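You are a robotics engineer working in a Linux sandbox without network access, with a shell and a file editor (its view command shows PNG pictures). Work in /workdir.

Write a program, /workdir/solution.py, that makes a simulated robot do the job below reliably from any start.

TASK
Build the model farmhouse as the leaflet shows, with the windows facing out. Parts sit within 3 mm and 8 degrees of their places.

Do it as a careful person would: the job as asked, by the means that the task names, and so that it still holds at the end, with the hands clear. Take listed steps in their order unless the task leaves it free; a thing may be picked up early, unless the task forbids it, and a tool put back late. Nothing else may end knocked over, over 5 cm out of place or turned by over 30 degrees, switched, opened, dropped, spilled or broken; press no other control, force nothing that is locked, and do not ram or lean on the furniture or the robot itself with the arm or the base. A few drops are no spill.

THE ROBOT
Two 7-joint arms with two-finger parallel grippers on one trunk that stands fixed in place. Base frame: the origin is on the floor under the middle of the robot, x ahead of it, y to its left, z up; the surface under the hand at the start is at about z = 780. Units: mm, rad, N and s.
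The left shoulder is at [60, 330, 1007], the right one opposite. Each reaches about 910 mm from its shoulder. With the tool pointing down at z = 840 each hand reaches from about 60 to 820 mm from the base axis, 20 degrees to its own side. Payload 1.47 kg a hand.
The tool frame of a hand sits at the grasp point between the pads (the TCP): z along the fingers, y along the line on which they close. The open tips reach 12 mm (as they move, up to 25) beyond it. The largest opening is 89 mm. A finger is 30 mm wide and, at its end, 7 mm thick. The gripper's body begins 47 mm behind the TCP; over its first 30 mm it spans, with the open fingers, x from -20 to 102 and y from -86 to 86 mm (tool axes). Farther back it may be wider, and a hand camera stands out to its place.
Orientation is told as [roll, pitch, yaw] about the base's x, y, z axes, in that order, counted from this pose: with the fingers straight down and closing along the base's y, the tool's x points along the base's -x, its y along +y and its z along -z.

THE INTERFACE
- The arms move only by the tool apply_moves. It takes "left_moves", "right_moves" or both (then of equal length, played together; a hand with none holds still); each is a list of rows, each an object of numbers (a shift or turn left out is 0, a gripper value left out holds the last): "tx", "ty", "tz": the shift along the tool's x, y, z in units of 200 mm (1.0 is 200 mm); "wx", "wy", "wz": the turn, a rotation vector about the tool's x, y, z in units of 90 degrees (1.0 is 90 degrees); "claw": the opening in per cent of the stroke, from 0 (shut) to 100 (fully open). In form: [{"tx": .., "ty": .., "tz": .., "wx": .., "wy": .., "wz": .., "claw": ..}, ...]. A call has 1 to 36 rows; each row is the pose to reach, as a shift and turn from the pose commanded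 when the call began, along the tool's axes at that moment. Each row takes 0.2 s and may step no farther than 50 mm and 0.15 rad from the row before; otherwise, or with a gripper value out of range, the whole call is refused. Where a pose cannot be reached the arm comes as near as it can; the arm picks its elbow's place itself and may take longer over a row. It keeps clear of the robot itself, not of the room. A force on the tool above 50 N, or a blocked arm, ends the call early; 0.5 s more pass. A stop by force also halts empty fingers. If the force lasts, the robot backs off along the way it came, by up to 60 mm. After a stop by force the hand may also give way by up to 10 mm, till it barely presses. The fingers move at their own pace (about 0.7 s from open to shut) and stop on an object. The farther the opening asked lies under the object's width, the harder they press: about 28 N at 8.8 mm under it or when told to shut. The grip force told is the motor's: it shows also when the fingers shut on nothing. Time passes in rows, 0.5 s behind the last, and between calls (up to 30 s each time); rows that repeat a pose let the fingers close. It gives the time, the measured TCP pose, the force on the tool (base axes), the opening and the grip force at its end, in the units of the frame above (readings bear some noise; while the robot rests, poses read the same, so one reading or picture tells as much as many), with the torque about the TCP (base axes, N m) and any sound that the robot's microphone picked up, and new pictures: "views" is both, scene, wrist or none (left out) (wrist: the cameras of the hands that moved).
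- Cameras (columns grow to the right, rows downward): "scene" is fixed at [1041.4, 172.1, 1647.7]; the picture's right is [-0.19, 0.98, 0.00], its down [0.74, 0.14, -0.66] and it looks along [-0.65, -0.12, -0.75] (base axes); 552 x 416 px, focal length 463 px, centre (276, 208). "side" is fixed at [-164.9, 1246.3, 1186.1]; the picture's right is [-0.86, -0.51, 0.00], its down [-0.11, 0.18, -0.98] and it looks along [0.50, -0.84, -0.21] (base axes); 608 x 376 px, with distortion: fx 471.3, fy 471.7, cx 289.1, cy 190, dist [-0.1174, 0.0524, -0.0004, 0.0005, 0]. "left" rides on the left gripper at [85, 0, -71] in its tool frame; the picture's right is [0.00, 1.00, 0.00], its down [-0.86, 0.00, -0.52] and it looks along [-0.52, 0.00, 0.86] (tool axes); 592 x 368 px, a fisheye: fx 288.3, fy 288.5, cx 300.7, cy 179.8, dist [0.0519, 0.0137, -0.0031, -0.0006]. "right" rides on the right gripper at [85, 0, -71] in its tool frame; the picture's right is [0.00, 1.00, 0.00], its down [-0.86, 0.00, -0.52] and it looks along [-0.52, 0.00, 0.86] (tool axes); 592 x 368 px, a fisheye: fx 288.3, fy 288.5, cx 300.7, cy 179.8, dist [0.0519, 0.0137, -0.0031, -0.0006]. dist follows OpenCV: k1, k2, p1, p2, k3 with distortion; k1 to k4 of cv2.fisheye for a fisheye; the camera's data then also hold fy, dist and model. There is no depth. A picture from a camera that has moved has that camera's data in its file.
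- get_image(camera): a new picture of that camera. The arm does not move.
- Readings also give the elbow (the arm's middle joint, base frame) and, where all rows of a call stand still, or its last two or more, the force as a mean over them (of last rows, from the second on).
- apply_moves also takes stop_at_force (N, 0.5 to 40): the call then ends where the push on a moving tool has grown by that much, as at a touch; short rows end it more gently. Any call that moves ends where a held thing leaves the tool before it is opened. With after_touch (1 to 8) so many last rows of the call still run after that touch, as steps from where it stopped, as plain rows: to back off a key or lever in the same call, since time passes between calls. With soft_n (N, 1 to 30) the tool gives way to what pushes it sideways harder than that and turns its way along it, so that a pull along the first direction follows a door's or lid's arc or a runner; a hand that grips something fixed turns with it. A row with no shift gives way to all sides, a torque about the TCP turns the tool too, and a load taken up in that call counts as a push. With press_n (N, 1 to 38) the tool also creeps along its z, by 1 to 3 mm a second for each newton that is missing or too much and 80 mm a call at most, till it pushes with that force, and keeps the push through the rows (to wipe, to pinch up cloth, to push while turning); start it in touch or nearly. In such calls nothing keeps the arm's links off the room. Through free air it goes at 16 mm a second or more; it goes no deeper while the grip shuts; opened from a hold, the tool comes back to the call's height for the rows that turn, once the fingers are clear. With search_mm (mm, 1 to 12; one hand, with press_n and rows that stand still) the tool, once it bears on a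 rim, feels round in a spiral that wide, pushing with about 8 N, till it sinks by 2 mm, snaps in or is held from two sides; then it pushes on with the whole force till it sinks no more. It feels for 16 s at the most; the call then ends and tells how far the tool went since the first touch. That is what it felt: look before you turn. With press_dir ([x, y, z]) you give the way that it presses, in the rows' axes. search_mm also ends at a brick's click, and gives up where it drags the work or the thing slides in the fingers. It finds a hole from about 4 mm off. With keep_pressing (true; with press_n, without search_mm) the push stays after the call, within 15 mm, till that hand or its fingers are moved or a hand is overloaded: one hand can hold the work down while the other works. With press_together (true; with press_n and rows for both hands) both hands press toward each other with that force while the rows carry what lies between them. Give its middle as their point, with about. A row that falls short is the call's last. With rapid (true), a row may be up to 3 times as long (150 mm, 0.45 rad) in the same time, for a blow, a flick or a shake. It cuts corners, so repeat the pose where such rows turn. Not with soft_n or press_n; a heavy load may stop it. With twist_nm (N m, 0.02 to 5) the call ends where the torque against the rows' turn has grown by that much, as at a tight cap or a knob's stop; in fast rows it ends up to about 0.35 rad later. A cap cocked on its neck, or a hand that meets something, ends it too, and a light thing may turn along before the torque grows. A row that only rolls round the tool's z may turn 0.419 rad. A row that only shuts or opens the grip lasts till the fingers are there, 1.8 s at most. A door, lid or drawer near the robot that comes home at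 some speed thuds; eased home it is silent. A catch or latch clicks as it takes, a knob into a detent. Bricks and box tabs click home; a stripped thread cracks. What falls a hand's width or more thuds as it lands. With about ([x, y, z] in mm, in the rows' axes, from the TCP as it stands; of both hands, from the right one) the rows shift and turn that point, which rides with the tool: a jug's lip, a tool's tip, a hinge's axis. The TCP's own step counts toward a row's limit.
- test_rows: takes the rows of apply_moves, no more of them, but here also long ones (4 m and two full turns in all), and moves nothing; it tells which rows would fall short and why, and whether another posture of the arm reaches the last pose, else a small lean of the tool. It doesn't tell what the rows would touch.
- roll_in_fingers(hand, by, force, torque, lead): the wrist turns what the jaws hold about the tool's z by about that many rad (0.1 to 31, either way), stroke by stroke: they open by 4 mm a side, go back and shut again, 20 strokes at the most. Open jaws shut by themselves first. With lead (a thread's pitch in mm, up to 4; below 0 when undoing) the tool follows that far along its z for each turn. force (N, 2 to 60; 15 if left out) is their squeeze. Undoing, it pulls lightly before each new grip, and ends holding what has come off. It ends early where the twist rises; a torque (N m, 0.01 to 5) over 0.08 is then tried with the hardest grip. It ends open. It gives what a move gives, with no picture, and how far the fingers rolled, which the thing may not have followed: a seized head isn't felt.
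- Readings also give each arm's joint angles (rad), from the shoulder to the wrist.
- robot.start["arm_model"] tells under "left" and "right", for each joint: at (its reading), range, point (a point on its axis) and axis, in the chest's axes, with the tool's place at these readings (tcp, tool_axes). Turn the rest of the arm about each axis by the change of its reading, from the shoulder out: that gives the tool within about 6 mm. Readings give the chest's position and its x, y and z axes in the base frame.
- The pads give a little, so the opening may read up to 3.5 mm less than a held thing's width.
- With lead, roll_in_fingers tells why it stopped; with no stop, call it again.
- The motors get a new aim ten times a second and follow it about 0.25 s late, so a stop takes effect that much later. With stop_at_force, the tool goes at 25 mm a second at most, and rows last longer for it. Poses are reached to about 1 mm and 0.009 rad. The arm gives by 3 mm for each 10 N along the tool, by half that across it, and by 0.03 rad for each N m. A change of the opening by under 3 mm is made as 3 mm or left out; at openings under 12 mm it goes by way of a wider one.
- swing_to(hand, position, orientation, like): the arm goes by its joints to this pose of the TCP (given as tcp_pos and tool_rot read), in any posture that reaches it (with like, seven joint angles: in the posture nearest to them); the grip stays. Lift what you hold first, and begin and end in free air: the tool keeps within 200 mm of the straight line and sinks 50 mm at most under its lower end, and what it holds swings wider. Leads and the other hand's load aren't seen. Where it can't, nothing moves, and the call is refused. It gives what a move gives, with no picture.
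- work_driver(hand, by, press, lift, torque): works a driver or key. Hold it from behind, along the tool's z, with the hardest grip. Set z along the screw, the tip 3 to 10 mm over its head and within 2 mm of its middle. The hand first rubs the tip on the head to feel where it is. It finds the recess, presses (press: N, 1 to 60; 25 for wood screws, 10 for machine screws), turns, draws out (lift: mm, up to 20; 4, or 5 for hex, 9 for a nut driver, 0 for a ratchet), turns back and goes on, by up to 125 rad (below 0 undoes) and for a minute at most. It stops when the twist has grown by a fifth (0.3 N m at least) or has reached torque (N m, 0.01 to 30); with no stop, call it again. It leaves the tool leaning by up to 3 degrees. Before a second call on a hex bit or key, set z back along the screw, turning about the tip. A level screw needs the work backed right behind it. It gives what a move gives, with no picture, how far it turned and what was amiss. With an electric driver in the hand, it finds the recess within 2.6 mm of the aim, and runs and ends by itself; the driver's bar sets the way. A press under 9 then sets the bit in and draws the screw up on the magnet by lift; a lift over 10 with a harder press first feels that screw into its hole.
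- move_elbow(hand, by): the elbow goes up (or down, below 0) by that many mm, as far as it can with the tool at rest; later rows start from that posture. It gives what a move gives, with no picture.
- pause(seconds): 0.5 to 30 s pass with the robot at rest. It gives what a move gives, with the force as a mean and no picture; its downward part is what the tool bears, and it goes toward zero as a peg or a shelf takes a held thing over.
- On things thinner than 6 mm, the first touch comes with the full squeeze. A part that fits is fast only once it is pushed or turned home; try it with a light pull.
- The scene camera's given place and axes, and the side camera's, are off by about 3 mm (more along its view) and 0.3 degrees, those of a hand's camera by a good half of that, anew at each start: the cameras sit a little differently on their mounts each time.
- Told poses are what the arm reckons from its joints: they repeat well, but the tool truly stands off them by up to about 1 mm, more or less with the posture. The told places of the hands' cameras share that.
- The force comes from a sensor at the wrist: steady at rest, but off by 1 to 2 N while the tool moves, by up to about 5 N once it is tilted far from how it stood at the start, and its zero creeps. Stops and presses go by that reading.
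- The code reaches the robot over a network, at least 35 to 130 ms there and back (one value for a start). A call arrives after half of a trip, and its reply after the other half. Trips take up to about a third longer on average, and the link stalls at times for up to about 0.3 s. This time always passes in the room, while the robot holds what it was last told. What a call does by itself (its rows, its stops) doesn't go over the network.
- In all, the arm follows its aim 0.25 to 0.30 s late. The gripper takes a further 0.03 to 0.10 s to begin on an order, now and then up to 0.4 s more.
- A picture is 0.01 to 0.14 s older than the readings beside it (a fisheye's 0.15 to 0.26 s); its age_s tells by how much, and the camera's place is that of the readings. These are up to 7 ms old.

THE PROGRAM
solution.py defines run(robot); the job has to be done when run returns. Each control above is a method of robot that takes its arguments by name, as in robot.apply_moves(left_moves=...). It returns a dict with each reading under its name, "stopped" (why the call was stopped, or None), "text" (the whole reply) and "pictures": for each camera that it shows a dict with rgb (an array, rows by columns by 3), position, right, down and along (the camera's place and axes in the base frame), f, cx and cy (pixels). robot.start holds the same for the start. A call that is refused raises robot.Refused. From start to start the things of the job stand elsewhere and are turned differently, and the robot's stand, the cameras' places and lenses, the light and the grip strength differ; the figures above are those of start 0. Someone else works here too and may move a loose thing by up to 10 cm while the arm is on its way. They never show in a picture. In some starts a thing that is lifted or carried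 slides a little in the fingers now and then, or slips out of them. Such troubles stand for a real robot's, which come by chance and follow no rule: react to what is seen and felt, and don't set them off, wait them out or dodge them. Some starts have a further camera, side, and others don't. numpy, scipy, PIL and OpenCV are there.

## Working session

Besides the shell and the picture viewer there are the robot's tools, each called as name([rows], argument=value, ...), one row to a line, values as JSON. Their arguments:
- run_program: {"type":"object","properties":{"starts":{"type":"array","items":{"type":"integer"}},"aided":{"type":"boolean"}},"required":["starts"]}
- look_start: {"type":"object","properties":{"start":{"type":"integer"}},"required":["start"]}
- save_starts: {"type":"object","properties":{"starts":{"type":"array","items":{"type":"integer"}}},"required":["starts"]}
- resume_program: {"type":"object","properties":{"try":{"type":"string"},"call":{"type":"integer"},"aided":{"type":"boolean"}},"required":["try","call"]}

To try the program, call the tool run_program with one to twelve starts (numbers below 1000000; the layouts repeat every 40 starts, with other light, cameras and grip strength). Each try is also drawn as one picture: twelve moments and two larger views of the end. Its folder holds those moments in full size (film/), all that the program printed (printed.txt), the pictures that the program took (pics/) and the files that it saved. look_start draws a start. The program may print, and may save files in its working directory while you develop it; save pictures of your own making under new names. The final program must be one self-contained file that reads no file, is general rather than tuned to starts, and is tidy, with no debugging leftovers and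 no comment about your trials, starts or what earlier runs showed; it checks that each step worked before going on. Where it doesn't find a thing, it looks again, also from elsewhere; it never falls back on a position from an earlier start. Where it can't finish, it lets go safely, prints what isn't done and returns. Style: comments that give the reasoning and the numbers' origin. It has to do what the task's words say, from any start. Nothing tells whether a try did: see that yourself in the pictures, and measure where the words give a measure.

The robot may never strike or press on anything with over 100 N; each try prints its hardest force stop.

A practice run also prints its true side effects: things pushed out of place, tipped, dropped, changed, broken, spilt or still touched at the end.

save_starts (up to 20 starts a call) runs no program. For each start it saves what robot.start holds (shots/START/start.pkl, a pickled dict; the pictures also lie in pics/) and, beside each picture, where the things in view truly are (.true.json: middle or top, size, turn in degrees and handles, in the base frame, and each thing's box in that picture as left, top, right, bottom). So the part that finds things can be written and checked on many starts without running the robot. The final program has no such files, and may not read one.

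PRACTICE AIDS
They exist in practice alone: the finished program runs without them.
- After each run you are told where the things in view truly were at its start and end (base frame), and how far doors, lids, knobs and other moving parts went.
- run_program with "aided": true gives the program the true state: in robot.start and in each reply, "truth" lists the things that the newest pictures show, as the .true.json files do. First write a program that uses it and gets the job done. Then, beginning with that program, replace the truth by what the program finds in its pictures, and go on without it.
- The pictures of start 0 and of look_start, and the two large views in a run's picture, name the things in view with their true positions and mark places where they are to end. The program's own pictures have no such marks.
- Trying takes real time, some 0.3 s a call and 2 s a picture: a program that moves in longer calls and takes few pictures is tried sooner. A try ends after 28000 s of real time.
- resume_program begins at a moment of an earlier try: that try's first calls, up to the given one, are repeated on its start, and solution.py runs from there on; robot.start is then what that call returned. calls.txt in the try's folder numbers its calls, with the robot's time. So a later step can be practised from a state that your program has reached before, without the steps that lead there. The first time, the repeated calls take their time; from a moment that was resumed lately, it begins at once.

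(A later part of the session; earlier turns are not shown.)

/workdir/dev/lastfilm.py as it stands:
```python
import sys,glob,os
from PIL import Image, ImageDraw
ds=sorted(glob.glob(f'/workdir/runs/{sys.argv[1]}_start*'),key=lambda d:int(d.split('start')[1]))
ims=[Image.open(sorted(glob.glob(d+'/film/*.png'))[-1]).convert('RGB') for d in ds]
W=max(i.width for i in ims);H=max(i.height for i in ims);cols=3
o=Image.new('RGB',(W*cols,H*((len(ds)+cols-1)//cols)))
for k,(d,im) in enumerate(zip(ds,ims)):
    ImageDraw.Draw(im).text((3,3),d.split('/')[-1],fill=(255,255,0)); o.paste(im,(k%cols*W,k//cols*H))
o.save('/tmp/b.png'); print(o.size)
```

View /tmp/b.png

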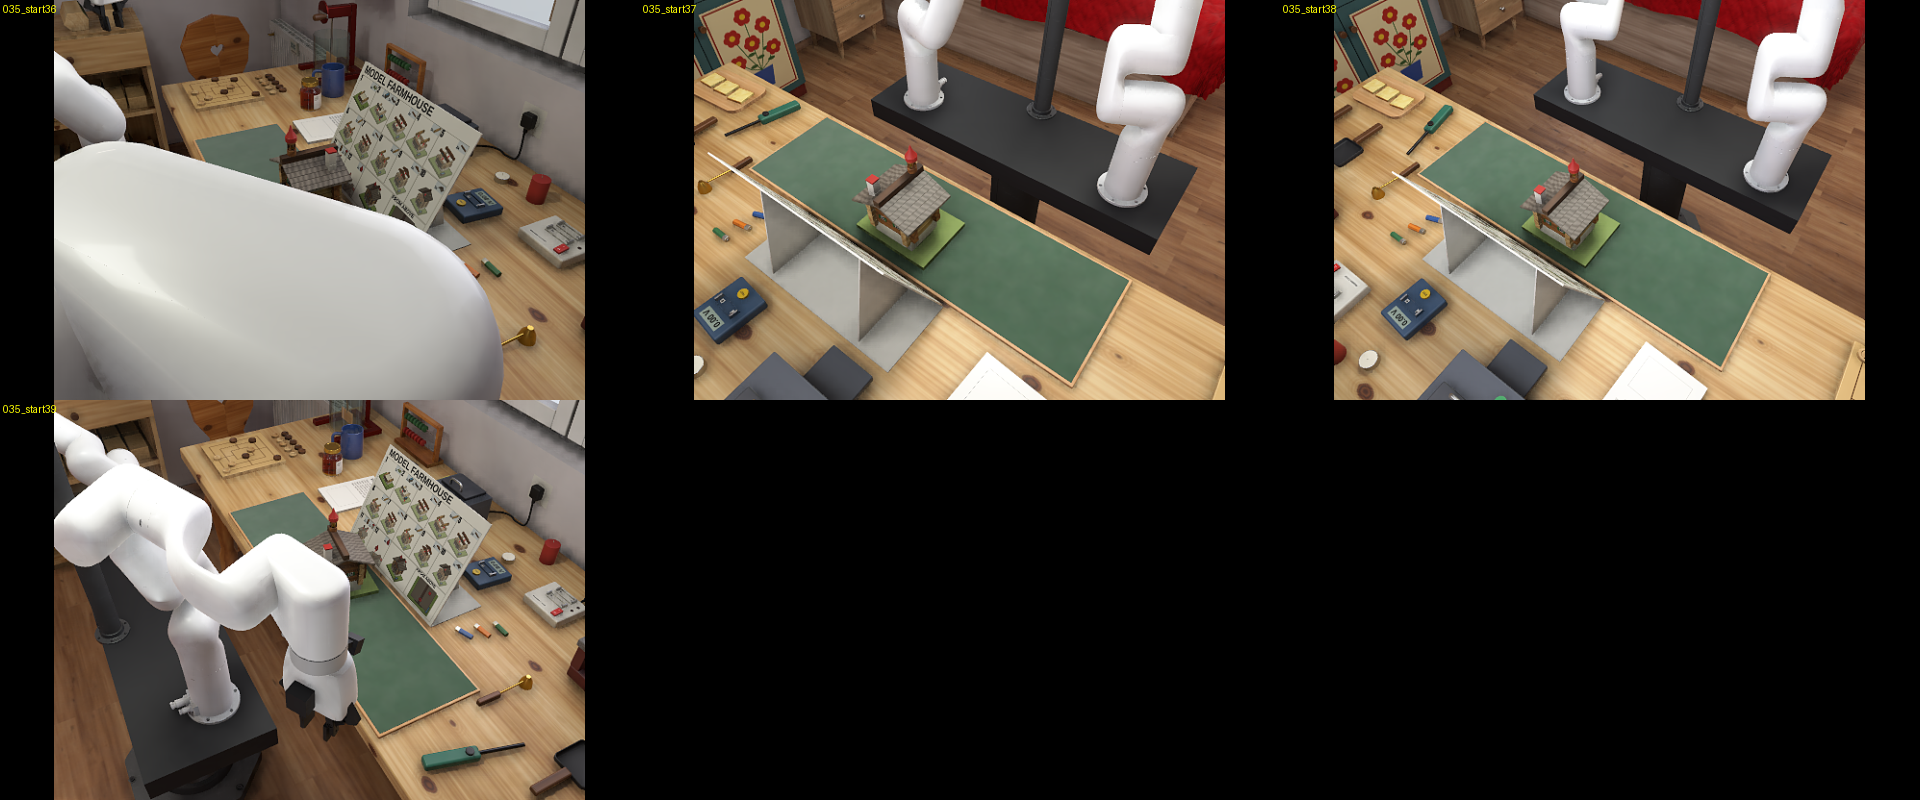

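run_program(starts=[36,37,38,39])

```text
start 36: the program ran to its end; ended at 950 s after 449 calls; force stops 0; side effects: none; picture: runs/035_start36/film.png
truly, at the start (base frame, mm): farmhouse base middle [451.0, 50.0, 817.0], turned -90.0 degrees; model balcony middle [289.0, -67.0, 800.0], turned 78.0 degrees; model water trough middle [514.0, -194.0, 798.0], turned 114.0 degrees; long beam middle [362.0, 485.0, 798.0], turned 0.0 degrees; long beam middle [362.0, 444.0, 798.0], turned 0.0 degrees; short beam middle [362.0, 321.0, 798.0], turned 0.0 degrees; short beam middle [382.0, 281.0, 798.0], turned 169.0 degrees; window beam middle [471.0, 435.0, 798.0], turned -90.0 degrees; window beam middle [471.0, 270.0, 798.0], turned -90.0 degrees; short beam middle [333.0, 195.0, 798.0], turned -175.0 degrees; short beam middle [568.0, 405.0, 794.0], turned -76.0 degrees; long beam middle [362.0, 403.0, 798.0], turned 0.0 degrees; long beam middle [362.0, 362.0, 798.0], turned 0.0 degrees; short beam middle [520.0, 435.0, 798.0], turned -90.0 degrees; short beam middle [520.0, 270.0, 798.0], turned -90.0 degrees; model gable middle [394.0, -161.0, 809.0], turned -9.0 degrees
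truly, at the end (base frame, mm): farmhouse base middle [451.0, 50.0, 817.0], turned -90.0 degrees; model balcony middle [407.0, 49.0, 848.0], turned -90.0 degrees; model water trough middle [413.0, -31.0, 805.0], turned 90.0 degrees; long beam middle [429.0, 49.0, 846.0], turned -90.0 degrees; long beam middle [501.0, 50.0, 846.0], turned -90.0 degrees; short beam middle [465.0, 4.0, 890.0], turned 0.0 degrees; short beam middle [465.0, 96.0, 873.0], turned -180.0 degrees; window beam middle [502.0, 51.0, 864.0], turned 90.0 degrees; window beam middle [429.0, 50.0, 864.0], turned -90.0 degrees; short beam middle [466.0, 5.0, 873.0], turned -180.0 degrees; short beam middle [465.0, 96.0, 890.0], turned -180.0 degrees; long beam middle [429.0, 50.0, 881.0], turned -90.0 degrees; long beam middle [501.0, 51.0, 881.0], turned -90.0 degrees; short beam middle [466.0, 4.0, 855.0], turned -180.0 degrees; short beam middle [465.0, 96.0, 855.0], turned 0.0 degrees; model gable middle [429.0, 50.0, 911.0], turned -90.0 degrees

start 37: the program ran to its end; ended at 910 s after 461 calls; force stops 0; side effects: none; picture: runs/035_start37/film.png
truly, at the start (base frame, mm): farmhouse base middle [501.0, 0.0, 817.0], turned -90.0 degrees; model balcony middle [457.0, -229.0, 800.0], turned -163.0 degrees; model water trough middle [367.0, 183.0, 798.0], turned 16.0 degrees; long beam middle [412.0, 435.0, 798.0], turned 0.0 degrees; long beam middle [412.0, 394.0, 798.0], turned 0.0 degrees; short beam middle [447.0, 169.0, 798.0], turned -143.0 degrees; short beam middle [412.0, 230.0, 798.0], turned 0.0 degrees; window beam middle [521.0, 385.0, 798.0], turned -90.0 degrees; window beam middle [521.0, 220.0, 798.0], turned -90.0 degrees; short beam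 middle [624.0, 314.0, 787.0], turned 99.0 degrees; short beam middle [385.0, -4.0, 798.0], turned -105.0 degrees; long beam middle [412.0, 353.0, 798.0], turned 0.0 degrees; long beam middle [412.0, 312.0, 798.0], turned 0.0 degrees; short beam middle [570.0, 385.0, 798.0], turned -90.0 degrees; short beam middle [570.0, 220.0, 798.0], turned -90.0 degrees; model gable middle [365.0, -375.0, 809.0], turned -90.0 degrees
truly, at the end (base frame, mm): farmhouse base middle [501.0, 0.0, 817.0], turned -90.0 degrees; model balcony middle [457.0, 0.0, 848.0], turned -89.0 degrees; model water trough middle [463.0, -80.0, 805.0], turned 89.0 degrees; long beam middle [479.0, 0.0, 846.0], turned -90.0 degrees; long beam middle [551.0, 0.0, 846.0], turned -90.0 degrees; short beam middle [516.0, -46.0, 855.0], turned 180.0 degrees; short beam middle [516.0, 46.0, 873.0], turned 0.0 degrees; window beam middle [553.0, 0.0, 864.0], turned 90.0 degrees; window beam middle [479.0, -1.0, 864.0], turned -90.0 degrees; short beam middle [517.0, 45.0, 890.0], turned 179.0 degrees; short beam middle [516.0, -47.0, 890.0], turned 179.0 degrees; long beam middle [480.0, 0.0, 881.0], turned -90.0 degrees; long beam middle [552.0, 0.0, 881.0], turned -90.0 degrees; short beam middle [516.0, -46.0, 873.0], turned -180.0 degrees; short beam middle [516.0, 46.0, 855.0], turned 0.0 degrees; model gable middle [553.0, -2.0, 911.0], turned -91.0 degrees

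start 38: the program ran to its end; ended at 953 s after 465 calls; force stops 0; side effects: none; picture: runs/035_start38/film.png
truly, at the start (base frame, mm): farmhouse base middle [551.0, 0.0, 817.0], turned -90.0 degrees; model balcony middle [411.0, -61.0, 800.0], turned 6.0 degrees; model water trough middle [502.0, -496.0, 789.0], turned -89.0 degrees; long beam middle [462.0, 435.0, 798.0], turned 0.0 degrees; long beam middle [462.0, 394.0, 798.0], turned 0.0 degrees; short beam middle [462.0, 271.0, 798.0], turned 0.0 degrees; short beam middle [651.0, 397.0, 798.0], turned -92.0 degrees; window beam middle [567.0, 433.0, 798.0], turned 74.0 degrees; window beam middle [571.0, 220.0, 798.0], turned -90.0 degrees; short beam middle [453.0, 144.0, 798.0], turned -169.0 degrees; short beam middle [390.0, 58.0, 798.0], turned 84.0 degrees; long beam middle [462.0, 353.0, 798.0], turned 0.0 degrees; long beam middle [462.0, 312.0, 798.0], turned 0.0 degrees; short beam middle [620.0, 385.0, 798.0], turned -90.0 degrees; short beam middle [664.0, 248.0, 796.0], turned -154.0 degrees; model gable middle [497.0, -323.0, 809.0], turned -90.0 degrees
truly, at the end (base frame, mm): farmhouse base middle [551.0, 0.0, 817.0], turned -90.0 degrees; model balcony middle [507.0, 0.0, 848.0], turned -90.0 degrees; model water trough middle [513.0, -80.0, 805.0], turned -90.0 degrees; long beam middle [529.0, 0.0, 846.0], turned -90.0 degrees; long beam middle [601.0, 0.0, 846.0], turned -90.0 degrees; short beam middle [565.0, 46.0, 855.0], turned 0.0 degrees; short beam middle [564.0, -47.0, 890.0], turned 180.0 degrees; window beam middle [602.0, 0.0, 864.0], turned 90.0 degrees; window beam middle [529.0, 0.0, 864.0], turned -90.0 degrees; short beam middle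 [566.0, -46.0, 855.0], turned 180.0 degrees; short beam middle [565.0, -46.0, 873.0], turned 180.0 degrees; long beam middle [529.0, 0.0, 881.0], turned -90.0 degrees; long beam middle [601.0, 0.0, 881.0], turned -90.0 degrees; short beam middle [564.0, 45.0, 890.0], turned 180.0 degrees; short beam middle [565.0, 46.0, 873.0], turned 180.0 degrees; model gable middle [528.0, -1.0, 911.0], turned -90.0 degrees

start 39: the program ran to its end; ended at 1095 s after 513 calls; force stops 0; side effects: none; picture: runs/035_start39/film.png
truly, at the start (base frame, mm): farmhouse base middle [480.0, -143.0, 817.0], turned 172.0 degrees; model balcony middle [395.0, -374.0, 800.0], turned 1.0 degrees; model water trough middle [571.0, -269.0, 798.0], turned 121.0 degrees; long beam middle [412.0, 285.0, 798.0], turned 0.0 degrees; long beam middle [412.0, 244.0, 798.0], turned 0.0 degrees; short beam middle [412.0, 121.0, 798.0], turned 0.0 degrees; short beam middle [412.0, 80.0, 798.0], turned 0.0 degrees; window beam middle [521.0, 235.0, 798.0], turned -90.0 degrees; window beam middle [620.0, 223.0, 790.0], turned 95.0 degrees; short beam middle [514.0, 32.0, 798.0], turned -18.0 degrees; short beam middle [425.0, -22.0, 798.0], turned -176.0 degrees; long beam middle [412.0, 203.0, 798.0], turned 0.0 degrees; long beam middle [412.0, 162.0, 798.0], turned 0.0 degrees; short beam middle [555.0, 280.0, 798.0], turned 97.0 degrees; short beam middle [579.0, 105.0, 798.0], turned 22.0 degrees; model gable middle [365.0, -525.0, 809.0], turned -90.0 degrees
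truly, at the end (base frame, mm): farmhouse base middle [480.0, -143.0, 817.0], turned 171.0 degrees; model balcony middle [487.0, -99.0, 848.0], turned 171.0 degrees; model water trough middle [407.0, -93.0, 805.0], turned 172.0 degrees; long beam middle [473.0, -192.0, 881.0], turned -9.0 degrees; long beam middle [484.0, -121.0, 881.0], turned -9.0 degrees; short beam middle [525.0, -164.0, 873.0], turned -98.0 degrees; short beam middle [433.0, -150.0, 873.0], turned 82.0 degrees; window beam middle [484.0, -121.0, 864.0], turned 172.0 degrees; window beam middle [473.0, -194.0, 864.0], turned 172.0 degrees; short beam middle [524.0, -164.0, 855.0], turned -99.0 degrees; short beam middle [432.0, -151.0, 855.0], turned -99.0 degrees; long beam middle [473.0, -192.0, 846.0], turned -8.0 degrees; long beam middle [484.0, -121.0, 846.0], turned -8.0 degrees; short beam middle [433.0, -150.0, 890.0], turned 81.0 degrees; short beam middle [524.0, -164.0, 890.0], turned 81.0 degrees; model gable middle [473.0, -192.0, 911.0], turned -9.0 degrees
the balcony is no longer where it was
the long beam is no longer where it was
```

```bash
cd /workdir; cat runs/035_start39/printed.txt; python dev/lastfilm.py 035; ls runs/035_start39/pics | head -80; ls src dev; wc -l src/*
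```

```text
the balcony is no longer where it was
the long beam is no longer where it was
(1920, 800)
000_left.json
000_left.png
000_right.json
000_right.png
000_scene.json
000_scene.png
000_side.json
000_side.png
005_right.json
005_right.png
008_right.json
008_right.png
010_right.json
010_right.png
012_right.json
012_right.png
015_right.json
015_right.png
018_right.json
018_right.png
020_right.json
020_right.png
023_right.json
023_right.png
028_left.json
028_left.png
031_left.json
031_left.png
033_left.json
033_left.png
035_left.json
035_left.png
041_right.json
041_right.png
049_right.json
049_right.png
050_right.json
050_right.png
066_right.json
066_right.png
069_right.json
069_right.png
072_right.json
072_right.png
074_right.json
074_right.png
076_right.json
076_right.png
079_right.json
079_right.png
081_right.json
081_right.png
085_right.json
085_right.png
092_right.json
092_right.png
093_right.json
093_right.png
101_right.json
101_right.png
104_right.json
104_right.png
110_right.json
110_right.png
112_right.json
112_right.png
123_right.json
123_right.png
125_right.json
125_right.png
132_right.json
132_right.png
133_right.json
133_right.png
148_right.json
148_right.png
150_right.json
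150_right.png
157_right.json
157_right.png
dev:
__pycache__
det
det.sh
diag.py
ed.py
ends.py
finals.py
fingerfit.py
geo.py
labsum.sh
lastfilm.py
lg.py
lib.py
lint.py
meas.pkl
measure.py
param.py
pk.py
seat.py
summ.py
surv.py
t_ease.py
t_lab.py
tboard.py
tdet.py
tfind.py
tload.py
tmiss.py
toffer.py
toffer2.py
tplan.py
tref.py
tsurv.py
vv.py
xbase.py

src:
a_geometry.py
b_models.py
c_view.py
d_arm.py
e_scene.py
f_find.py
g_plan.py
h_handle.py
i_job.py
   214 src/a_geometry.py
   195 src/b_models.py
   148 src/c_view.py
   140 src/d_arm.py
   200 src/e_scene.py
   303 src/f_find.py
   246 src/g_plan.py
   228 src/h_handle.py
   376 src/i_job.py
  2050 total
```

View /workdir/runs/035_start39/film.png

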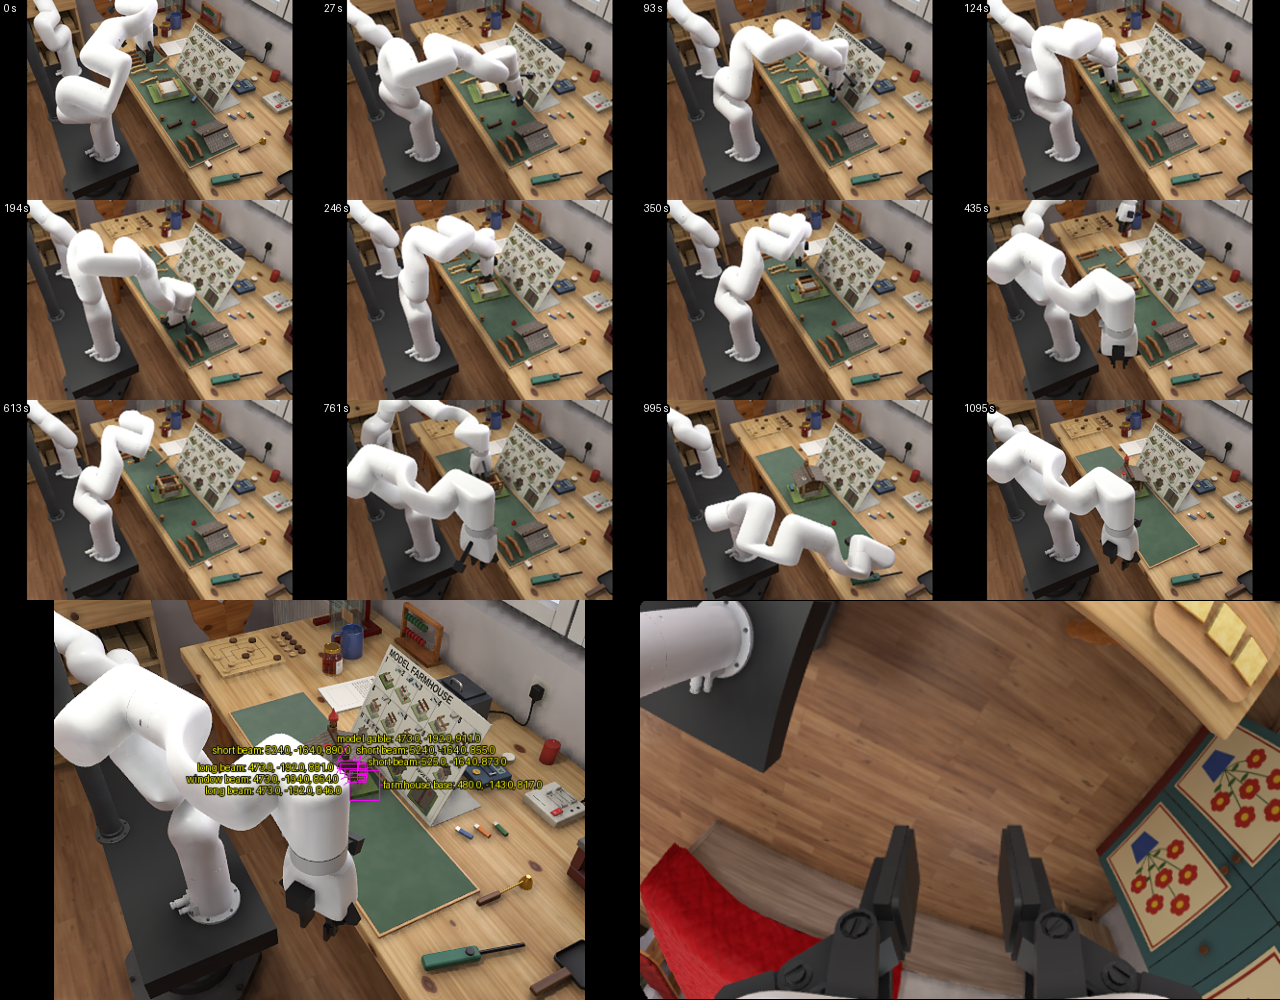

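```bash
cd /workdir && cat src/b_models.py src/i_job.py
```

```text
# ----------------------------------------------------------------------------------------------
# The kit. Sizes were measured in close pictures. They are those of the edges as they show, which
# the bevels put up to 0.7 mm inside the true size.
# ----------------------------------------------------------------------------------------------
BOTH = (-1, 1)
TABLE_Z, MAT_Z = 780.0, 789.0
# A paint's tone on a level face, as logarithms against the mat's: brightness, red over green, green over blue.
PAINTS = {'pine': (0.47, 0.39, 0.15), 'larch': (0.02, 0.57, 0.2), 'dark': (-0.25, 0.42, 0.0), 'lawn': (0.12, 0.08, 0.29),
          'white': (0.72, 0.23, -0.1), 'stone': (0.1, 0.22, -0.1), 'slate': (0.1, 0.28, -0.1), 'water': (0.4, -0.18, -0.4),
          'red': (0.0, 1.1, -0.08)}
UPRIGHT, ON_SIDE, ON_END = np.eye(4), turn(X, 90), turn(Y, 90)


def beam(length, paint):
    """14 wide and 18 high, with a notch 16 wide in top and bottom, 10 from either end."""
    inner, outer, end = length / 2 - 26.1, length / 2 - 10.15, length / 2 - 0.5
    return [box(inner, 6.75, 8.3, paint),
            *(box((s * inner, s * outer), 6.75, 4.0, paint) for s in BOTH),
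            *(box((s * outer, s * end), 6.75, 8.3, paint) for s in BOTH)]


def spins(count):
    return [turn(Z, 360 * k / count) for k in range(count)]


def pinch(spin, width, across, heights):
    """A way to hold a part. In axes turned by spin the pads close along y, width apart, on the
    patch that spans the ranges across (x) and heights (z)."""
    x, z = (np.linspace(*r, 1 + int(r[1] - r[0])) for r in (across, heights))
    return spin, width, grid(x, 0, z).reshape(-1, 3)


class Kind:
    """twins are the turns that leave the part the same; rests are the ways it can lie. sought is
    the shape by which it is searched for, if that is not its own."""

    def __init__(self, name, pieces, twins, rests=(UPRIGHT,), pinches=(), spacing=2.0, sought=None):
        self.name, self.twins, self.rests, self.pinches = name, np.array(twins), rests, pinches
        self.shape = Shape(pieces, spacing)
        self.sought = sought or self.shape
        self.ups = np.concatenate([(rest @ self.twins)[:, 2, :3] for rest in rests])

    def rest_angle(self, T):
        """How far the part at T leans from the nearest way that it can lie."""
        return angle_of((self.ups @ T[2, :3]).max())

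    def same_way_up(self, T, other):
        return ((T @ self.twins)[:, 2, :3] @ other[2, :3]).max() > 0.7

    def is_upright(self, T):
        return self.same_way_up(T, UPRIGHT)

    def twin_near(self, T, other):
        """The same placing of the part as T, written so that it is turned least from other."""
        return max(T @ self.twins, key=lambda same: np.sum(same[:3, :3] * other[:3, :3]))

    def misfit(self, T, other):
        """How far apart two placings are: the mm between their middles, and the degrees."""
        middle = shift(*self.shape.middle)
        distance, angle = apart(self.twin_near(T, other) @ middle, other @ middle)
        is_round = len(self.twins) > 4
        return distance, angle_of(T[:3, 2] @ other[:3, 2]) if is_round else angle

    def levelled(self, T, pivot):
        """T turned about the pivot into the nearest way that the part can lie."""
        up = T[:3, :3] @ self.ups[(self.ups @ T[2, :3]).argmax()]
        return about(pivot, turn(unit(np.cross(up, Z)), self.rest_angle(T))) @ T

    def settled(self, T):
        """T made level, if it is within the pictures' error (2 mm) of a way that the part can lie."""
        level = self.levelled(T, apply(T, self.shape.middle))
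        return level if np.abs(apply(level, self.shape.corners) - apply(T, self.shape.corners)).max() < 2 else T


FLIPS = [UPRIGHT, turn(Y, 180), turn(Z, 180), turn(X, 180)]
SHORT = Kind('short beam', beam(108, 'pine'), FLIPS, [UPRIGHT, ON_SIDE],
             [pinch(UPRIGHT, 14, (-53.5, 53.5), (-8, 8)), pinch(ON_SIDE, 18, (-28, 28), (-6.5, 6.5))])
LONG = Kind('long beam', beam(128, 'larch'), FLIPS, [UPRIGHT, ON_SIDE],
            [pinch(UPRIGHT, 14, (-63.5, 63.5), (-8, 8)), pinch(ON_SIDE, 18, (-38, 38), (-6.5, 6.5))])
# The windows stand 1.3 mm proud, so a pad has to lie on one of them fully or the beam sits askew.
WINDOW = Kind('window beam', [*beam(128, 'larch'), *(box((s * 14.2, s * 24), (-7.3, -6.75), 6, 'window') for s in BOTH)],
              FLIPS[:2], [UPRIGHT, ON_SIDE, inv(ON_SIDE)],
              [*(pinch(shift(s * 19, -0.65), 15.3, (-5, 5), (-8, 8)) for s in BOTH), LONG.pinches[1]])
GABLE = Kind('gable', [prism([(-63.7, 4.7), (-63.7, 11.4), (0, 39.8), (63.7, 11.4), (63.7, 4.7)], 6.9, 'larch'),
                       box(37.9, 6.9, (0, 4.7), 'larch'), *(box((s * 53.9, s * 63.7), 6.9, (0, 4.7), 'larch') for s in BOTH)],
             spins(2), [UPRIGHT, ON_SIDE],
             [pinch(UPRIGHT, 14, (-62, 62), (1, 37)), pinch(shift(z=20) @ ON_SIDE, 40, (-1, 1), (-6.5, 6.5))])
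TROUGH = Kind('trough', [box(8.5, 22.3, (0, 17.7), 'stone'), box(5.9, 18.9, (17.7, 18), 'water')],
              spins(2), [UPRIGHT, ON_END, turn(X, 180)],
              [pinch(turn(Z, 90), 18, (-22, 22), (1, 17)), pinch(UPRIGHT, 46, (-8, 8), (1, 17))], 1.5)
# The rail is toward -y; the two holes go over the pins of the ledge.
BALCONY = Kind('balcony', [box(35.5, 10.7, (0, 3.7), 'dark'), box(35.5, (-10.7, -7.1), (3.7, 21.5), 'dark'),
                           *(box((s * 32, s * 35.5), (-7.1, 10.7), (3.7, 21.5), 'dark') for s in BOTH),
                           *(lathe([(3.2, 3.7), (3.2, 4)], 'hole', s * 20, 1, 12) for s in BOTH)],
               spins(1), [UPRIGHT, ON_SIDE, inv(ON_SIDE), turn(X, 180)], [pinch(turn(Z, 90), 72, (-10, 10), (1, 21))], 1.5)
CHIMNEY = Kind('chimney', [box(8.9, 8.9, (0, 29), 'white'), box(9.7, 9.7, (29, 32.4), 'red')],
               spins(4), [UPRIGHT, ON_SIDE, turn(X, 180)], [pinch(spin, 19.4, (-9, 9), (14, 32)) for spin in spins(4)[:2]], 1.5)
TURRET = Kind('turret', [lathe([(10, 0), (10, 11.5)], 'larch'), lathe([(9, 11.5), (9, 28.6)], 'larch'),
                         lathe([(10, 28.6), (10, 32.6)], 'larch'), lathe([(2.6, 32.6), (2.6, 41.3)], 'pine', sides=12)],
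              spins(12), [UPRIGHT, ON_SIDE], [pinch(spin, 20, (0, 0), (1, 32)) for spin in spins(12)[:6]], 1.5)
SPIRE = Kind('spire', [lathe([(12.4, 0), (12.4, 9.1), (5.1, 20.8)], 'red'), lathe([(5.1, 20.8), (1, 34.7)], 'red')],
             spins(12), [UPRIGHT, turn(X, 113)], [pinch(spin, 24.8, (0, 0), (1, 9)) for spin in spins(12)[:6]], 1.5)
# The ridge runs along y, with the turret's pin toward -y. The block below drops between the gables.
ROOF = Kind('roof', [*(prism([(0, 30.6), (0, 35.8), (s * 77.9, 1.7), (s * 75.5, -2.9)], 65.8, 'slate') for s in BOTH),
                     box(7.7, 65.6, (32, 47.2), 'dark'), lathe([(2.6, 47.2), (2.6, 57.2)], 'pine', 0, -40, 12),
                     prism([(29, 21), (47, 13), (47, 27.5), (29, 27.5)], (25, 43), 'white'),
                     box((34.2, 41.8), (30.2, 37.8), (27.5, 37.4), 'pine'), box(10, 28, (16, 27), 'pine')],
            spins(1), [UPRIGHT], [pinch(turn(Z, 90), 16, (-30, 30), (36, 47))], 3.0)
# The origin is at the foot of the walls' middle. The balcony's ledge is toward -y, the trough's pit toward +x.
BASE = Kind('base', [*(box(x, (-87.9, 59.5), (0, 11.5), 'lawn') for x in ((-97.7, 69.8), (90.2, 97.7))),
                     *(box((69.8, 90.2), y, (0, z), 'lawn') for y, z in (((-87.9, -76.2), 11.5), ((-76.2, -27.8), 7), ((-27.8, 59.5), 11.5))),
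                     box(52.6, 42.8, (11.5, 47.3), 'white'),
                     *(piece for s in BOTH for piece in posed(shift(s * 46, 0, 47.7) @ turn(Z, 90), beam(108, 'pine'))),
                     box(33.8, (-69.8, -42.8), (42.9, 47.5), 'dark'),
                     *(lathe([(2, 47.5), (2, 55.5)], 'pine', s * 20, -57, 12) for s in BOTH)], spins(1), spacing=3.0)
# Two parts have the same outline whichever way up they lie. What tells is where the flowers and the water
# are: these patches, each with the red over green (see PAINTS) of the part's body and its own.
MARKS = {BALCONY: (Shape([box(31, (-11.3, -11.29), (17.5, 20), 'red')], 1.0), 0.4, 0.75),
         TROUGH: (Shape([box(4, 17, (18.2, 18.21), 'water')], 1.0), 0.22, -0.18)}
LOGS, COURSE = (SHORT, LONG, WINDOW, GABLE), 9


def pair(kind, offset, z):
    """Two parts opposite each other, each with its -y side facing out."""
    return [(kind, BASE, turn(Z, yaw) @ shift(0, -offset, z)) for yaw in ((90, 270) if kind is SHORT else (0, 180))]


# The leaflet's steps in their order: each part, the part that locates it, and its place in that
# part's axes. Each course of beams is 9 mm higher than the last.
STEPS = [(TROUGH, BASE, shift(80, -52, 7)), (BALCONY, BASE, shift(0, -58, 47.8)),
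         *pair(LONG, 36, 56.8), *pair(SHORT, 46, 65.8), *pair(WINDOW, 36, 74.8), *pair(SHORT, 46, 83.8),
         *pair(LONG, 36, 92.8), *pair(SHORT, 46, 101.8), *pair(GABLE, 36, 102), (ROOF, BASE, shift(z=111.4)),
         (TURRET, ROOF, shift(0, -40, 47.4)), (CHIMNEY, ROOF, shift(38, 34, 27.7)), (SPIRE, TURRET, shift(z=32.8))]

# The board that the kit lies on (origin amid its top) and the leaflet's sheet (origin amid its foot).
BOARD = Shape([box(134.5, 459.5, (TABLE_Z - MAT_Z, 0), 'pine')], 8.0)
MAT = Shape([box(128.5, 453.5, (-0.3, 0), 'mat')], 8.0)
LEAFLET = Shape([box((0, 2), 214, (0, 299), 'white')], 8.0)
LEAFLET_PLACE = shift(154, -36, TABLE_Z + 2 - MAT_Z) @ turn(Y, 23)


# ----------------------------------------------------------------------------------------------
# The hand, in tool axes, measured in pictures that one hand took of the other.
# ----------------------------------------------------------------------------------------------
FULL_GAP = 88.7
CAMERA = shift(85, 0, -71) @ turn(Y, -31.15) @ turn(Z, 90)
DOWN = turn(Y, 180)


def tip_of(gap):
    """How far the tips reach beyond the TCP: the fingers swing on links of 55 mm."""
    return np.sqrt(55 ** 2 - (gap / 2 - 8.9) ** 2) - 30.04


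def fingers(gap):
    """Each has a pad, a plate behind it and a rib behind that, all with rounded corners."""
    tip, pieces = tip_of(gap), []
    for half, back, front, radius, layer in ((14.7, 39.3, 1.1, 2.8, (0.15, 1.7)), (16.2, 40.8, 0.15, 4, (1.7, 6.9)),
                                             (7.9, 45, 9.6, 3.2, (6.9, 14))):
        side = [(half, radius - back), (half - radius, -back), (half, -front - radius),
                (half - 0.29 * radius, -front - 0.29 * radius), (half - radius, -front)]
        outline = [(s * x, tip + z) for s in BOTH for x, z in side]
        pieces += [prism(outline, s * (gap / 2 + np.array(layer)), 'finger') for s in BOTH]
    return pieces


def linkage(gap):
    h, t = gap / 2, tip_of(gap)
    outline = [(h, t - 40), (h + 5, t - 34), (h + 17, t - 34), (h + 50, t - 66), (h + 44, t - 86), (12, -70), (12, -60)]
    return [(np.array([(x, s * y, z) for x in (-15, 15) for y, z in outline]), 'link') for s in BOTH]


BODY = [box((-24, 33), 53, (-100, -44), 'body'), box(38, 56, (-185, -100), 'body'), box((-58, -35), 25, (-120, -80), 'body'),
        prism([(38, -128), (38, -105), (76, -65), (100, -65), (110, -85), (100, -100)], 14, 'body'),
        lathe([(50, -300), (50, -185)], 'body', sides=10)]


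@functools.cache
def hand(gap):
    """The hand at a whole number of mm of opening."""
    return Solid(fingers(gap) + linkage(gap) + BODY)


@functools.cache
def hand_as_part(gap):
    """For the other hand to keep clear of; 3 mm wider, since either arm may truly stand 1 mm off."""
    return Kind('hand', [(corners + 3 * np.sign(corners) * X, paint) for corners, paint in hand(gap).pieces], spins(1), spacing=4.0)


@functools.cache
def hand_in_view(gap):
    """The part of it that its own camera sees."""
    return Solid(fingers(gap) + linkage(gap) + BODY[:1])


# ----------------------------------------------------------------------------------------------
# The job.
# ----------------------------------------------------------------------------------------------
class Builder:
    def __init__(self, robot):
        self.arms = [Arm(robot, name) for name in ('left', 'right')]
        self.arms[0].other, self.arms[1].other = self.arms[::-1]
        self.scene = None
        # What is built so far counts as one part with the base. Of the parts that locate others, the places are kept.
        self.house, self.places = Part(BASE, None), {BASE: UPRIGHT}
        self.wanted = [kind for kind, _, _ in STEPS]

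    # Looking ------------------------------------------------------------------------------------
    def begin(self):
        """Finds the board, from the start poses or else from others as high up, and then the parts."""
        for x, yaw in ((None, 0), (350, 90), (450, 180)):
            for arm in self.arms if x else ():
                arm.follow(line(arm.pose, shift(x, 300 * arm.side, 1150) @ turn(Z, yaw * arm.side) @ DOWN), look=True)
            board = find_board([arm.view for arm in self.arms])
            if board is not None:
                self.scene = Scene(board)
                for arm in self.arms:
                    arm.cast = mat_tone(arm.view, board)
                return
        raise Failure('the board with the kit is not to be seen')

    def view_from(self, eye, targets):
        """A picture by the nearer hand if it can, higher up if something is in the way; as a list of one or none."""
        for arm in sorted(self.arms, key=lambda arm: -arm.side * eye[1]):
            self.scene.make_ready(arm)
            for higher in (0, 60, 120):
                view = self.scene.look(arm, eye + higher * Z, targets)
                if view:
                    return [view]
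        return []

    def missing(self):
        """The kinds that are still needed and not in the scene, largest first. Windows are told apart later."""
        lacking = (collections.Counter(map(plain, [self.house.kind, *self.wanted]))
                   - collections.Counter(plain(part.kind) for part in self.scene.parts))
        return sorted(lacking.elements(), key=lambda kind: -kind.shape.radius)

    def find(self, views, low, high, fallen=False):
        """Looks in the pictures for all that is missing between two corners."""
        scene = self.scene
        layers = Layers(views, low, high, [(part.kind.shape, part.pose) for part in scene.parts if part is self.house])
        for on_rim, kind in itertools.product((False, True), dict.fromkeys(self.missing())):
            lost, count = [part for part in scene.lost if plain(part.kind) is kind], self.missing().count(kind)
            for T in detect(scene, layers, kind, count, [part.pose for part in lost], fallen and bool(lost), on_rim) if count else ():
                part = next((part for part in lost if max(kind.misfit(T, part.pose)) < 4), None)
                if part:
                    part.pose, part.trusted = kind.twin_near(T, part.pose), True
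                    scene.regain(part)
                else:
                    scene.parts.append(Part(kind, T))
        self.house = next((part for part in scene.parts if part.kind is self.house.kind), self.house)
< truncated lines 254-288 >
...)]
                # A fallen roof can hide most of the house, so that is not reviewed.
                self.review([other for other in self.scene.parts
                             if other is not self.house and np.linalg.norm((other.middle - centre)[:2]) < 110], views)
                self.find(views, centre - 150, centre + 150, fallen=part is not self.house)
        for zigzag in (0, 1):
            if self.missing():
                self.survey(zigzag)
        # The others are low, or these pictures would have shown them.
        self.scene.lost = [part for part in self.scene.lost if part is self.house]

    def locate(self, kind):
        """Searches till the house and a part of this kind are known, and looks for whatever is lost."""
        def unknown():
            known = [plain(part.kind) for part in self.scene.parts]
            return [needed.name for needed in (self.house.kind, kind) if plain(needed) not in known]

        for _ in range(3):
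            if self.scene.lost or unknown():
                self.search()
        if unknown():
            raise Failure(f'no {unknown()[0]} is to be seen')

    def read_sides(self, part, views):
        """Notes which sides of a long beam the pictures show plain, or that it is a window beam."""
        found = [has_windows(part.pose @ side, views, near(part.middle, self.scene.solids(part))) for side in part.unseen]
        if any(found):
            part.kind, part.pose, part.unseen = WINDOW, part.pose @ part.unseen[found.index(True)], []
        else:
            part.unseen = [side for side, windows in zip(part.unseen, found) if windows is None]

    def candidates(self, kind):
        """The loose parts that are surely of this kind; if need be, after a look at more sides of the long beams."""
        def sure():
            windows_known = sum(part.kind is WINDOW for part in self.scene.parts) >= self.wanted.count(WINDOW)
            return [part for part in self.scene.parts if part.kind is kind and (windows_known or not part.unseen)]

        for part in [part for part in self.scene.parts if part.unseen and plain(kind) is LONG]:
            for side, (out, up) in itertools.product(part.unseen, ((110, 170), (75, 150))):
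                normal = -(part.pose @ side)[:3, 1]
                if not sure() and any(side is other for other in part.unseen) and normal[2] > -0.3:
                    self.read_sides(part, self.view_from(part.middle + out * normal * [1, 1, 0] + up * Z, part.middle[None]))
        return sure()

    def track(self, parent, view):
        """Brings the house up to date with a picture, and gives the pose of the part in it that locates the next."""
        loose = self.scene.solids(self.house)
        score, T = refine(self.house.kind, self.house.pose, [view], loose, STANDING)
        if score > SEEN / 2:
            self.house.pose = T
        T = self.house.pose @ self.places[parent]
        if parent is not BASE:
            # That part has 1 mm of play itself, and may have been nudged.
            T = fit([(parent.shape, UPRIGHT)], T, [view], near(T[:3, 3], loose), np.array([1, 1, 0.2, 0.3, 0.3, 0.6]), (3, 2, 2))
        return T

    # Planning -----------------------------------------------------------------------------------
    def goals(self, kind, parent, place):
        return self.house.pose @ self.places[parent] @ place @ kind.twins

    def best_plan(self, parts, goals, bound=np.inf, askew=(0,)):
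        best = None
        for part, arm, angle in itertools.product(parts, self.arms, askew):
            # Changing hands takes a few seconds.
            change = 0.5 * (arm.pose[2, 3] > arm.other.pose[2, 3])
            plan = plan_carry(self.scene, arm, part, goals, bound - change, angle)
            if plan:
                best, bound = plan._replace(cost=plan.cost + change), plan.cost + change
        return best

    def spots(self, part, rest, count):
        """Free places on the mat, between the house and where both arms reach well."""
        places = free_spots(self.scene, part, rest, (self.house.middle + [400, 0, 0]) / 2)
        return [T for poses in itertools.islice(places, count) for T in poses]

    def spot_poses(self, part, rest, count):
        return np.reshape([T for spot in self.spots(part, rest, count) for T in landings(part, spot)], (-1, 4, 4))

    def plan_stage(self, part, goals, bound, askew=(0,), rest=UPRIGHT):
        """A plan that lays the part on the mat, from where it goes to the goals for less than bound."""
        best, start = None, part.pose
        for spot in self.spots(part, rest, 12):
            part.pose = spot
            onward = self.best_plan([part], goals, bound)
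            part.pose = start
            plan = onward and self.best_plan([part], landings(part, spot), 3 * (bound - onward.cost), askew)
            if plan:
                best, bound = plan, onward.cost + plan.cost / 3
                if bound < 2:
                    break
        return best

    # Carrying -----------------------------------------------------------------------------------
    def take(self, plan):
        self.scene.make_ready(plan.arm)
        grasp(self.scene, plan)
        move(plan.arm, stand_off(plan.arm, plan.arm.pose))

    def shift_part(self, plan):
        """Carries out a plan that ends on the mat, if there is one."""
        if plan:
            self.take(plan)
            set_down(self.scene, plan.arm, plan.goal)
        return bool(plan)

    def lay_aside(self, part):
        """Carries the part to a free place, upright if it can. False if that cannot be done."""
        return any(self.shift_part(self.best_plan([part], self.spot_poses(part, rest, 4), askew=ASKEW)) for rest in part.kind.rests)

    def hand_over(self, part):
        """Stands the part upright on the mat by passing it from hand to hand. False if that cannot be done."""
        scene, goals, plan = self.scene, self.spot_poses(part, UPRIGHT, 4), None
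        for arm in self.arms:
            plan = plan_offer(scene, arm, arm.other, part, goals, plan.cost if plan else 40) or plan
        if not plan:
            return False
        giver, taker = plan.arm, plan.arm.other
        self.take(plan)
        go(scene, giver, plan.goal @ plan.tool)
        see_load(giver)
        with offered(scene, part, giver.pose, giver.grip, giver.gap):
            onward = plan_carry(scene, taker, part, goals)
            if not onward:
                raise Trouble(f'the {taker.name} hand cannot take the {part.kind.name} as it is held out')
            grasp(scene, onward, IN_AIR)
        release(giver, giver.width + 8)
        scene.park(giver)
        set_down(scene, taker, onward.goal)
        return True

    def put_down(self, arm):
        """Lays the load on the mat any way that its grip allows, upright if it can, and gives the part."""
        part = arm.load
        self.scene.make_ready(arm)
        for rest in (*part.kind.rests, DOWN @ arm.grip):
            goals = self.spot_poses(part, rest, 12)
            costs = awkwardness(self.scene, arm, goals @ inv(arm.grip), np.full(len(goals), arm.width)) + np.linspace(0, 2, len(goals))
            # If it has just failed to go down where it is, something may lie there.
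            costs += 5 * (np.linalg.norm((goals[:, :3, 3] - part.middle)[:, :2], axis=1) < 60)
            for goal in goals[np.argsort(costs)[:np.isfinite(costs).sum()]]:
                if release_gap(self.scene, arm, goal):
                    set_down(self.scene, arm, goal)
                    return part
        raise Trouble(f'there is no place to lay the {part.kind.name} down')

    def ease(self, part, goals):
        """Does one thing that helps with a part that cannot be carried to the goals as it lies. False if nothing does."""
        upright = part.kind.is_upright(part.pose)
        if self.shift_part(self.plan_stage(part, goals, 30)) or not upright and self.hand_over(part):
            return True
        if self.shift_part(self.plan_stage(part, goals, 30, ASKEW[1:])):
            return True
        # A part that lies on its head, points the wrong way or is hard to reach is first laid on its side:
        # so that one hand can stand it up from there or, failing that, just nearer.
        sides = [rest for rest in part.kind.rests[1:] if rest[2, 2] > -0.5 and not upright]
        if any(self.shift_part(self.plan_stage(part, self.spot_poses(part, UPRIGHT, 6), 30, ASKEW, rest)) for rest in sides):
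            return True
        for poses in (self.spot_poses(part, rest, 4) for rest in sides):
            changed = [apart(T, part.pose)[0] > 120 or not part.kind.same_way_up(T, part.pose) for T in poses]
            if self.shift_part(self.best_plan([part], poses[changed], askew=ASKEW)):
                return True
        plan = plan_drag(self.scene, self.arms, part)
        if plan:
            self.scene.make_ready(plan[0])
            drag(self.scene, part, *plan)
            return True
        own = surface(part.kind.shape, part.pose)
        gaps = {other: clearances(other.kind.shape, other.pose, own, 45).min() for other in self.scene.parts
                if other not in (part, self.house)}
        return any(self.lay_aside(other) for other in sorted(gaps, key=gaps.get) if gaps[other] < 45)

    def clear_house(self):
        """Takes away a part that has fallen on or against the house. False if there is none that can be taken."""
        house = self.house
        return any(self.lay_aside(part) or self.hand_over(part) for part in list(self.scene.parts) if part is not house
                   and clearances(house.kind.shape, house.pose, surface(part.kind.shape, part.pose)).min() < 2)

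    def side_views(self, arm, part):
        """Pictures across the part's length and from about 45 degrees, where an end that stands too high shows."""
        size = part.kind.shape.high - part.kind.shape.low
        across = part.pose[:3, np.argmin(size[:2])] if size[:2].max() > 40 else unit(arm.pose[:3, 0] * [1, 1, 0])
        ways = sorted((across, -across), key=lambda way: way @ (self.house.middle - part.middle + 150 * X))
        for (out, up), way in itertools.product(((125, 125), (95, 150), (60, 190)), ways):
            view = self.scene.look(arm, part.middle + out * way + up * Z, surface(part.kind.shape, part.pose)[::20])
            if view:
                yield view

    def fit_in(self, plan, parent, place):
        """Carries the load to the house, sets it in, and checks that it sits there."""
        arm, part = plan.arm, plan.part
        as_held = place @ part.kind.twins[np.argmin([apart(plan.goal, T)[1] for T in self.goals(part.kind, parent, place)])]
        confirm(self.scene, self.house, go(self.scene, arm, stand_off(arm, plan.goal @ inv(arm.grip))), STANDING)
        insert(self.scene, arm, self.house, lambda view: self.track(parent, view) @ as_held)
        # The touch has told that it is seated, so one poor picture does not count against it.
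        for view in itertools.islice(self.side_views(arm, part), 3):
            located = self.track(parent, view)
            if is_seated(self.scene, part, located @ as_held, view):
                break
        else:
            self.scene.lose(part)
            raise Trouble(f'the {part.kind.name} does not sit in its place')
        self.places[part.kind] = inv(self.house.pose) @ located @ place
        pieces = self.house.kind.shape.pieces + posed(self.places[part.kind], part.kind.shape.pieces)
        self.house.kind = Kind('house', pieces, spins(1), spacing=3.0, sought=BASE.shape)
        self.scene.parts.remove(part)
        self.wanted.remove(part.kind)
        self.scene.tried.clear()

    def advance(self, kind, parent, place):
        """One move toward having a part of this kind in this place. True when it is there."""
        for arm in self.arms:
            if arm.load:
                # It has given trouble, perhaps because it is not the way up that it was thought to be.
                self.scene.lose(self.put_down(arm))
        self.locate(kind)
        if self.clear_house():
            return False
        parts, goals = self.candidates(kind), self.goals(kind, parent, place)
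        direct = self.best_plan(parts, goals)
        # A grasp that costs over 4 is a poor one to fit a part with, so rather take it anew from a better place.
        if direct and (direct.cost < 4 or not any(self.shift_part(self.plan_stage(part, goals, direct.cost - 1)) for part in parts)):
            self.take(direct)
            self.fit_in(direct, parent, place)
            return True
        # A long beam that lies on its side may be lying on windows.
        doubtful = [part for part in self.scene.parts if part.unseen and plain(kind) is LONG and part not in parts]
        if not direct and not any(self.ease(part, goals) for part in parts + doubtful):
            # What was taken for the part may be something else, so look again.
            for part in parts + doubtful or [part for part in self.scene.parts if plain(part.kind) is plain(kind)]:
                self.scene.lose(part)
            raise Trouble(f'no way was found to bring a {kind.name} to its place')
        return False

    def back_off(self):
        """After trouble: notes what has left the fingers, and lifts the hands clear."""
        for arm in self.arms:
            if arm.load and arm.holds():
                self.scene.regain(arm.load)
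            elif arm.load:
                self.scene.lose(arm.load)
                arm.load = None
                arm.set_gap(arm.width + 8)
        for arm, _ in itertools.product(self.arms, range(4)):
            if self.scene.room(arm, arm.pose, arm.gap, self.scene.obstacles(arm.load)) < 20:
                arm.follow(line(arm.pose, stand_off(arm, arm.pose), 8))

    def build(self):
        self.begin()
        for kind, parent, place in STEPS:
            for _ in range(16):
                try:
                    if self.advance(kind, parent, place):
                        break
                except Trouble as trouble:
                    print(trouble)
                    self.back_off()
            else:
                raise Failure(f'the {kind.name} could not be set in')

    def finish(self):
        """Leaves both hands empty and clear of everything."""
        for arm in self.arms if self.scene else ():
            try:
                if arm.load:
                    self.put_down(arm)
                self.scene.park(arm)
            except Trouble as trouble:
                print(trouble)
                self.back_off()


def plain(kind):
    return LONG if kind is WINDOW else kind


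def run(robot):
    cv2.setNumThreads(1)
    builder = Builder(robot)
    try:
        builder.build()
    except Failure as failure:
        print(f'Not done: {failure}. Still to be set in: {", ".join(kind.name for kind in builder.wanted)}.')
    finally:
        builder.finish()
```

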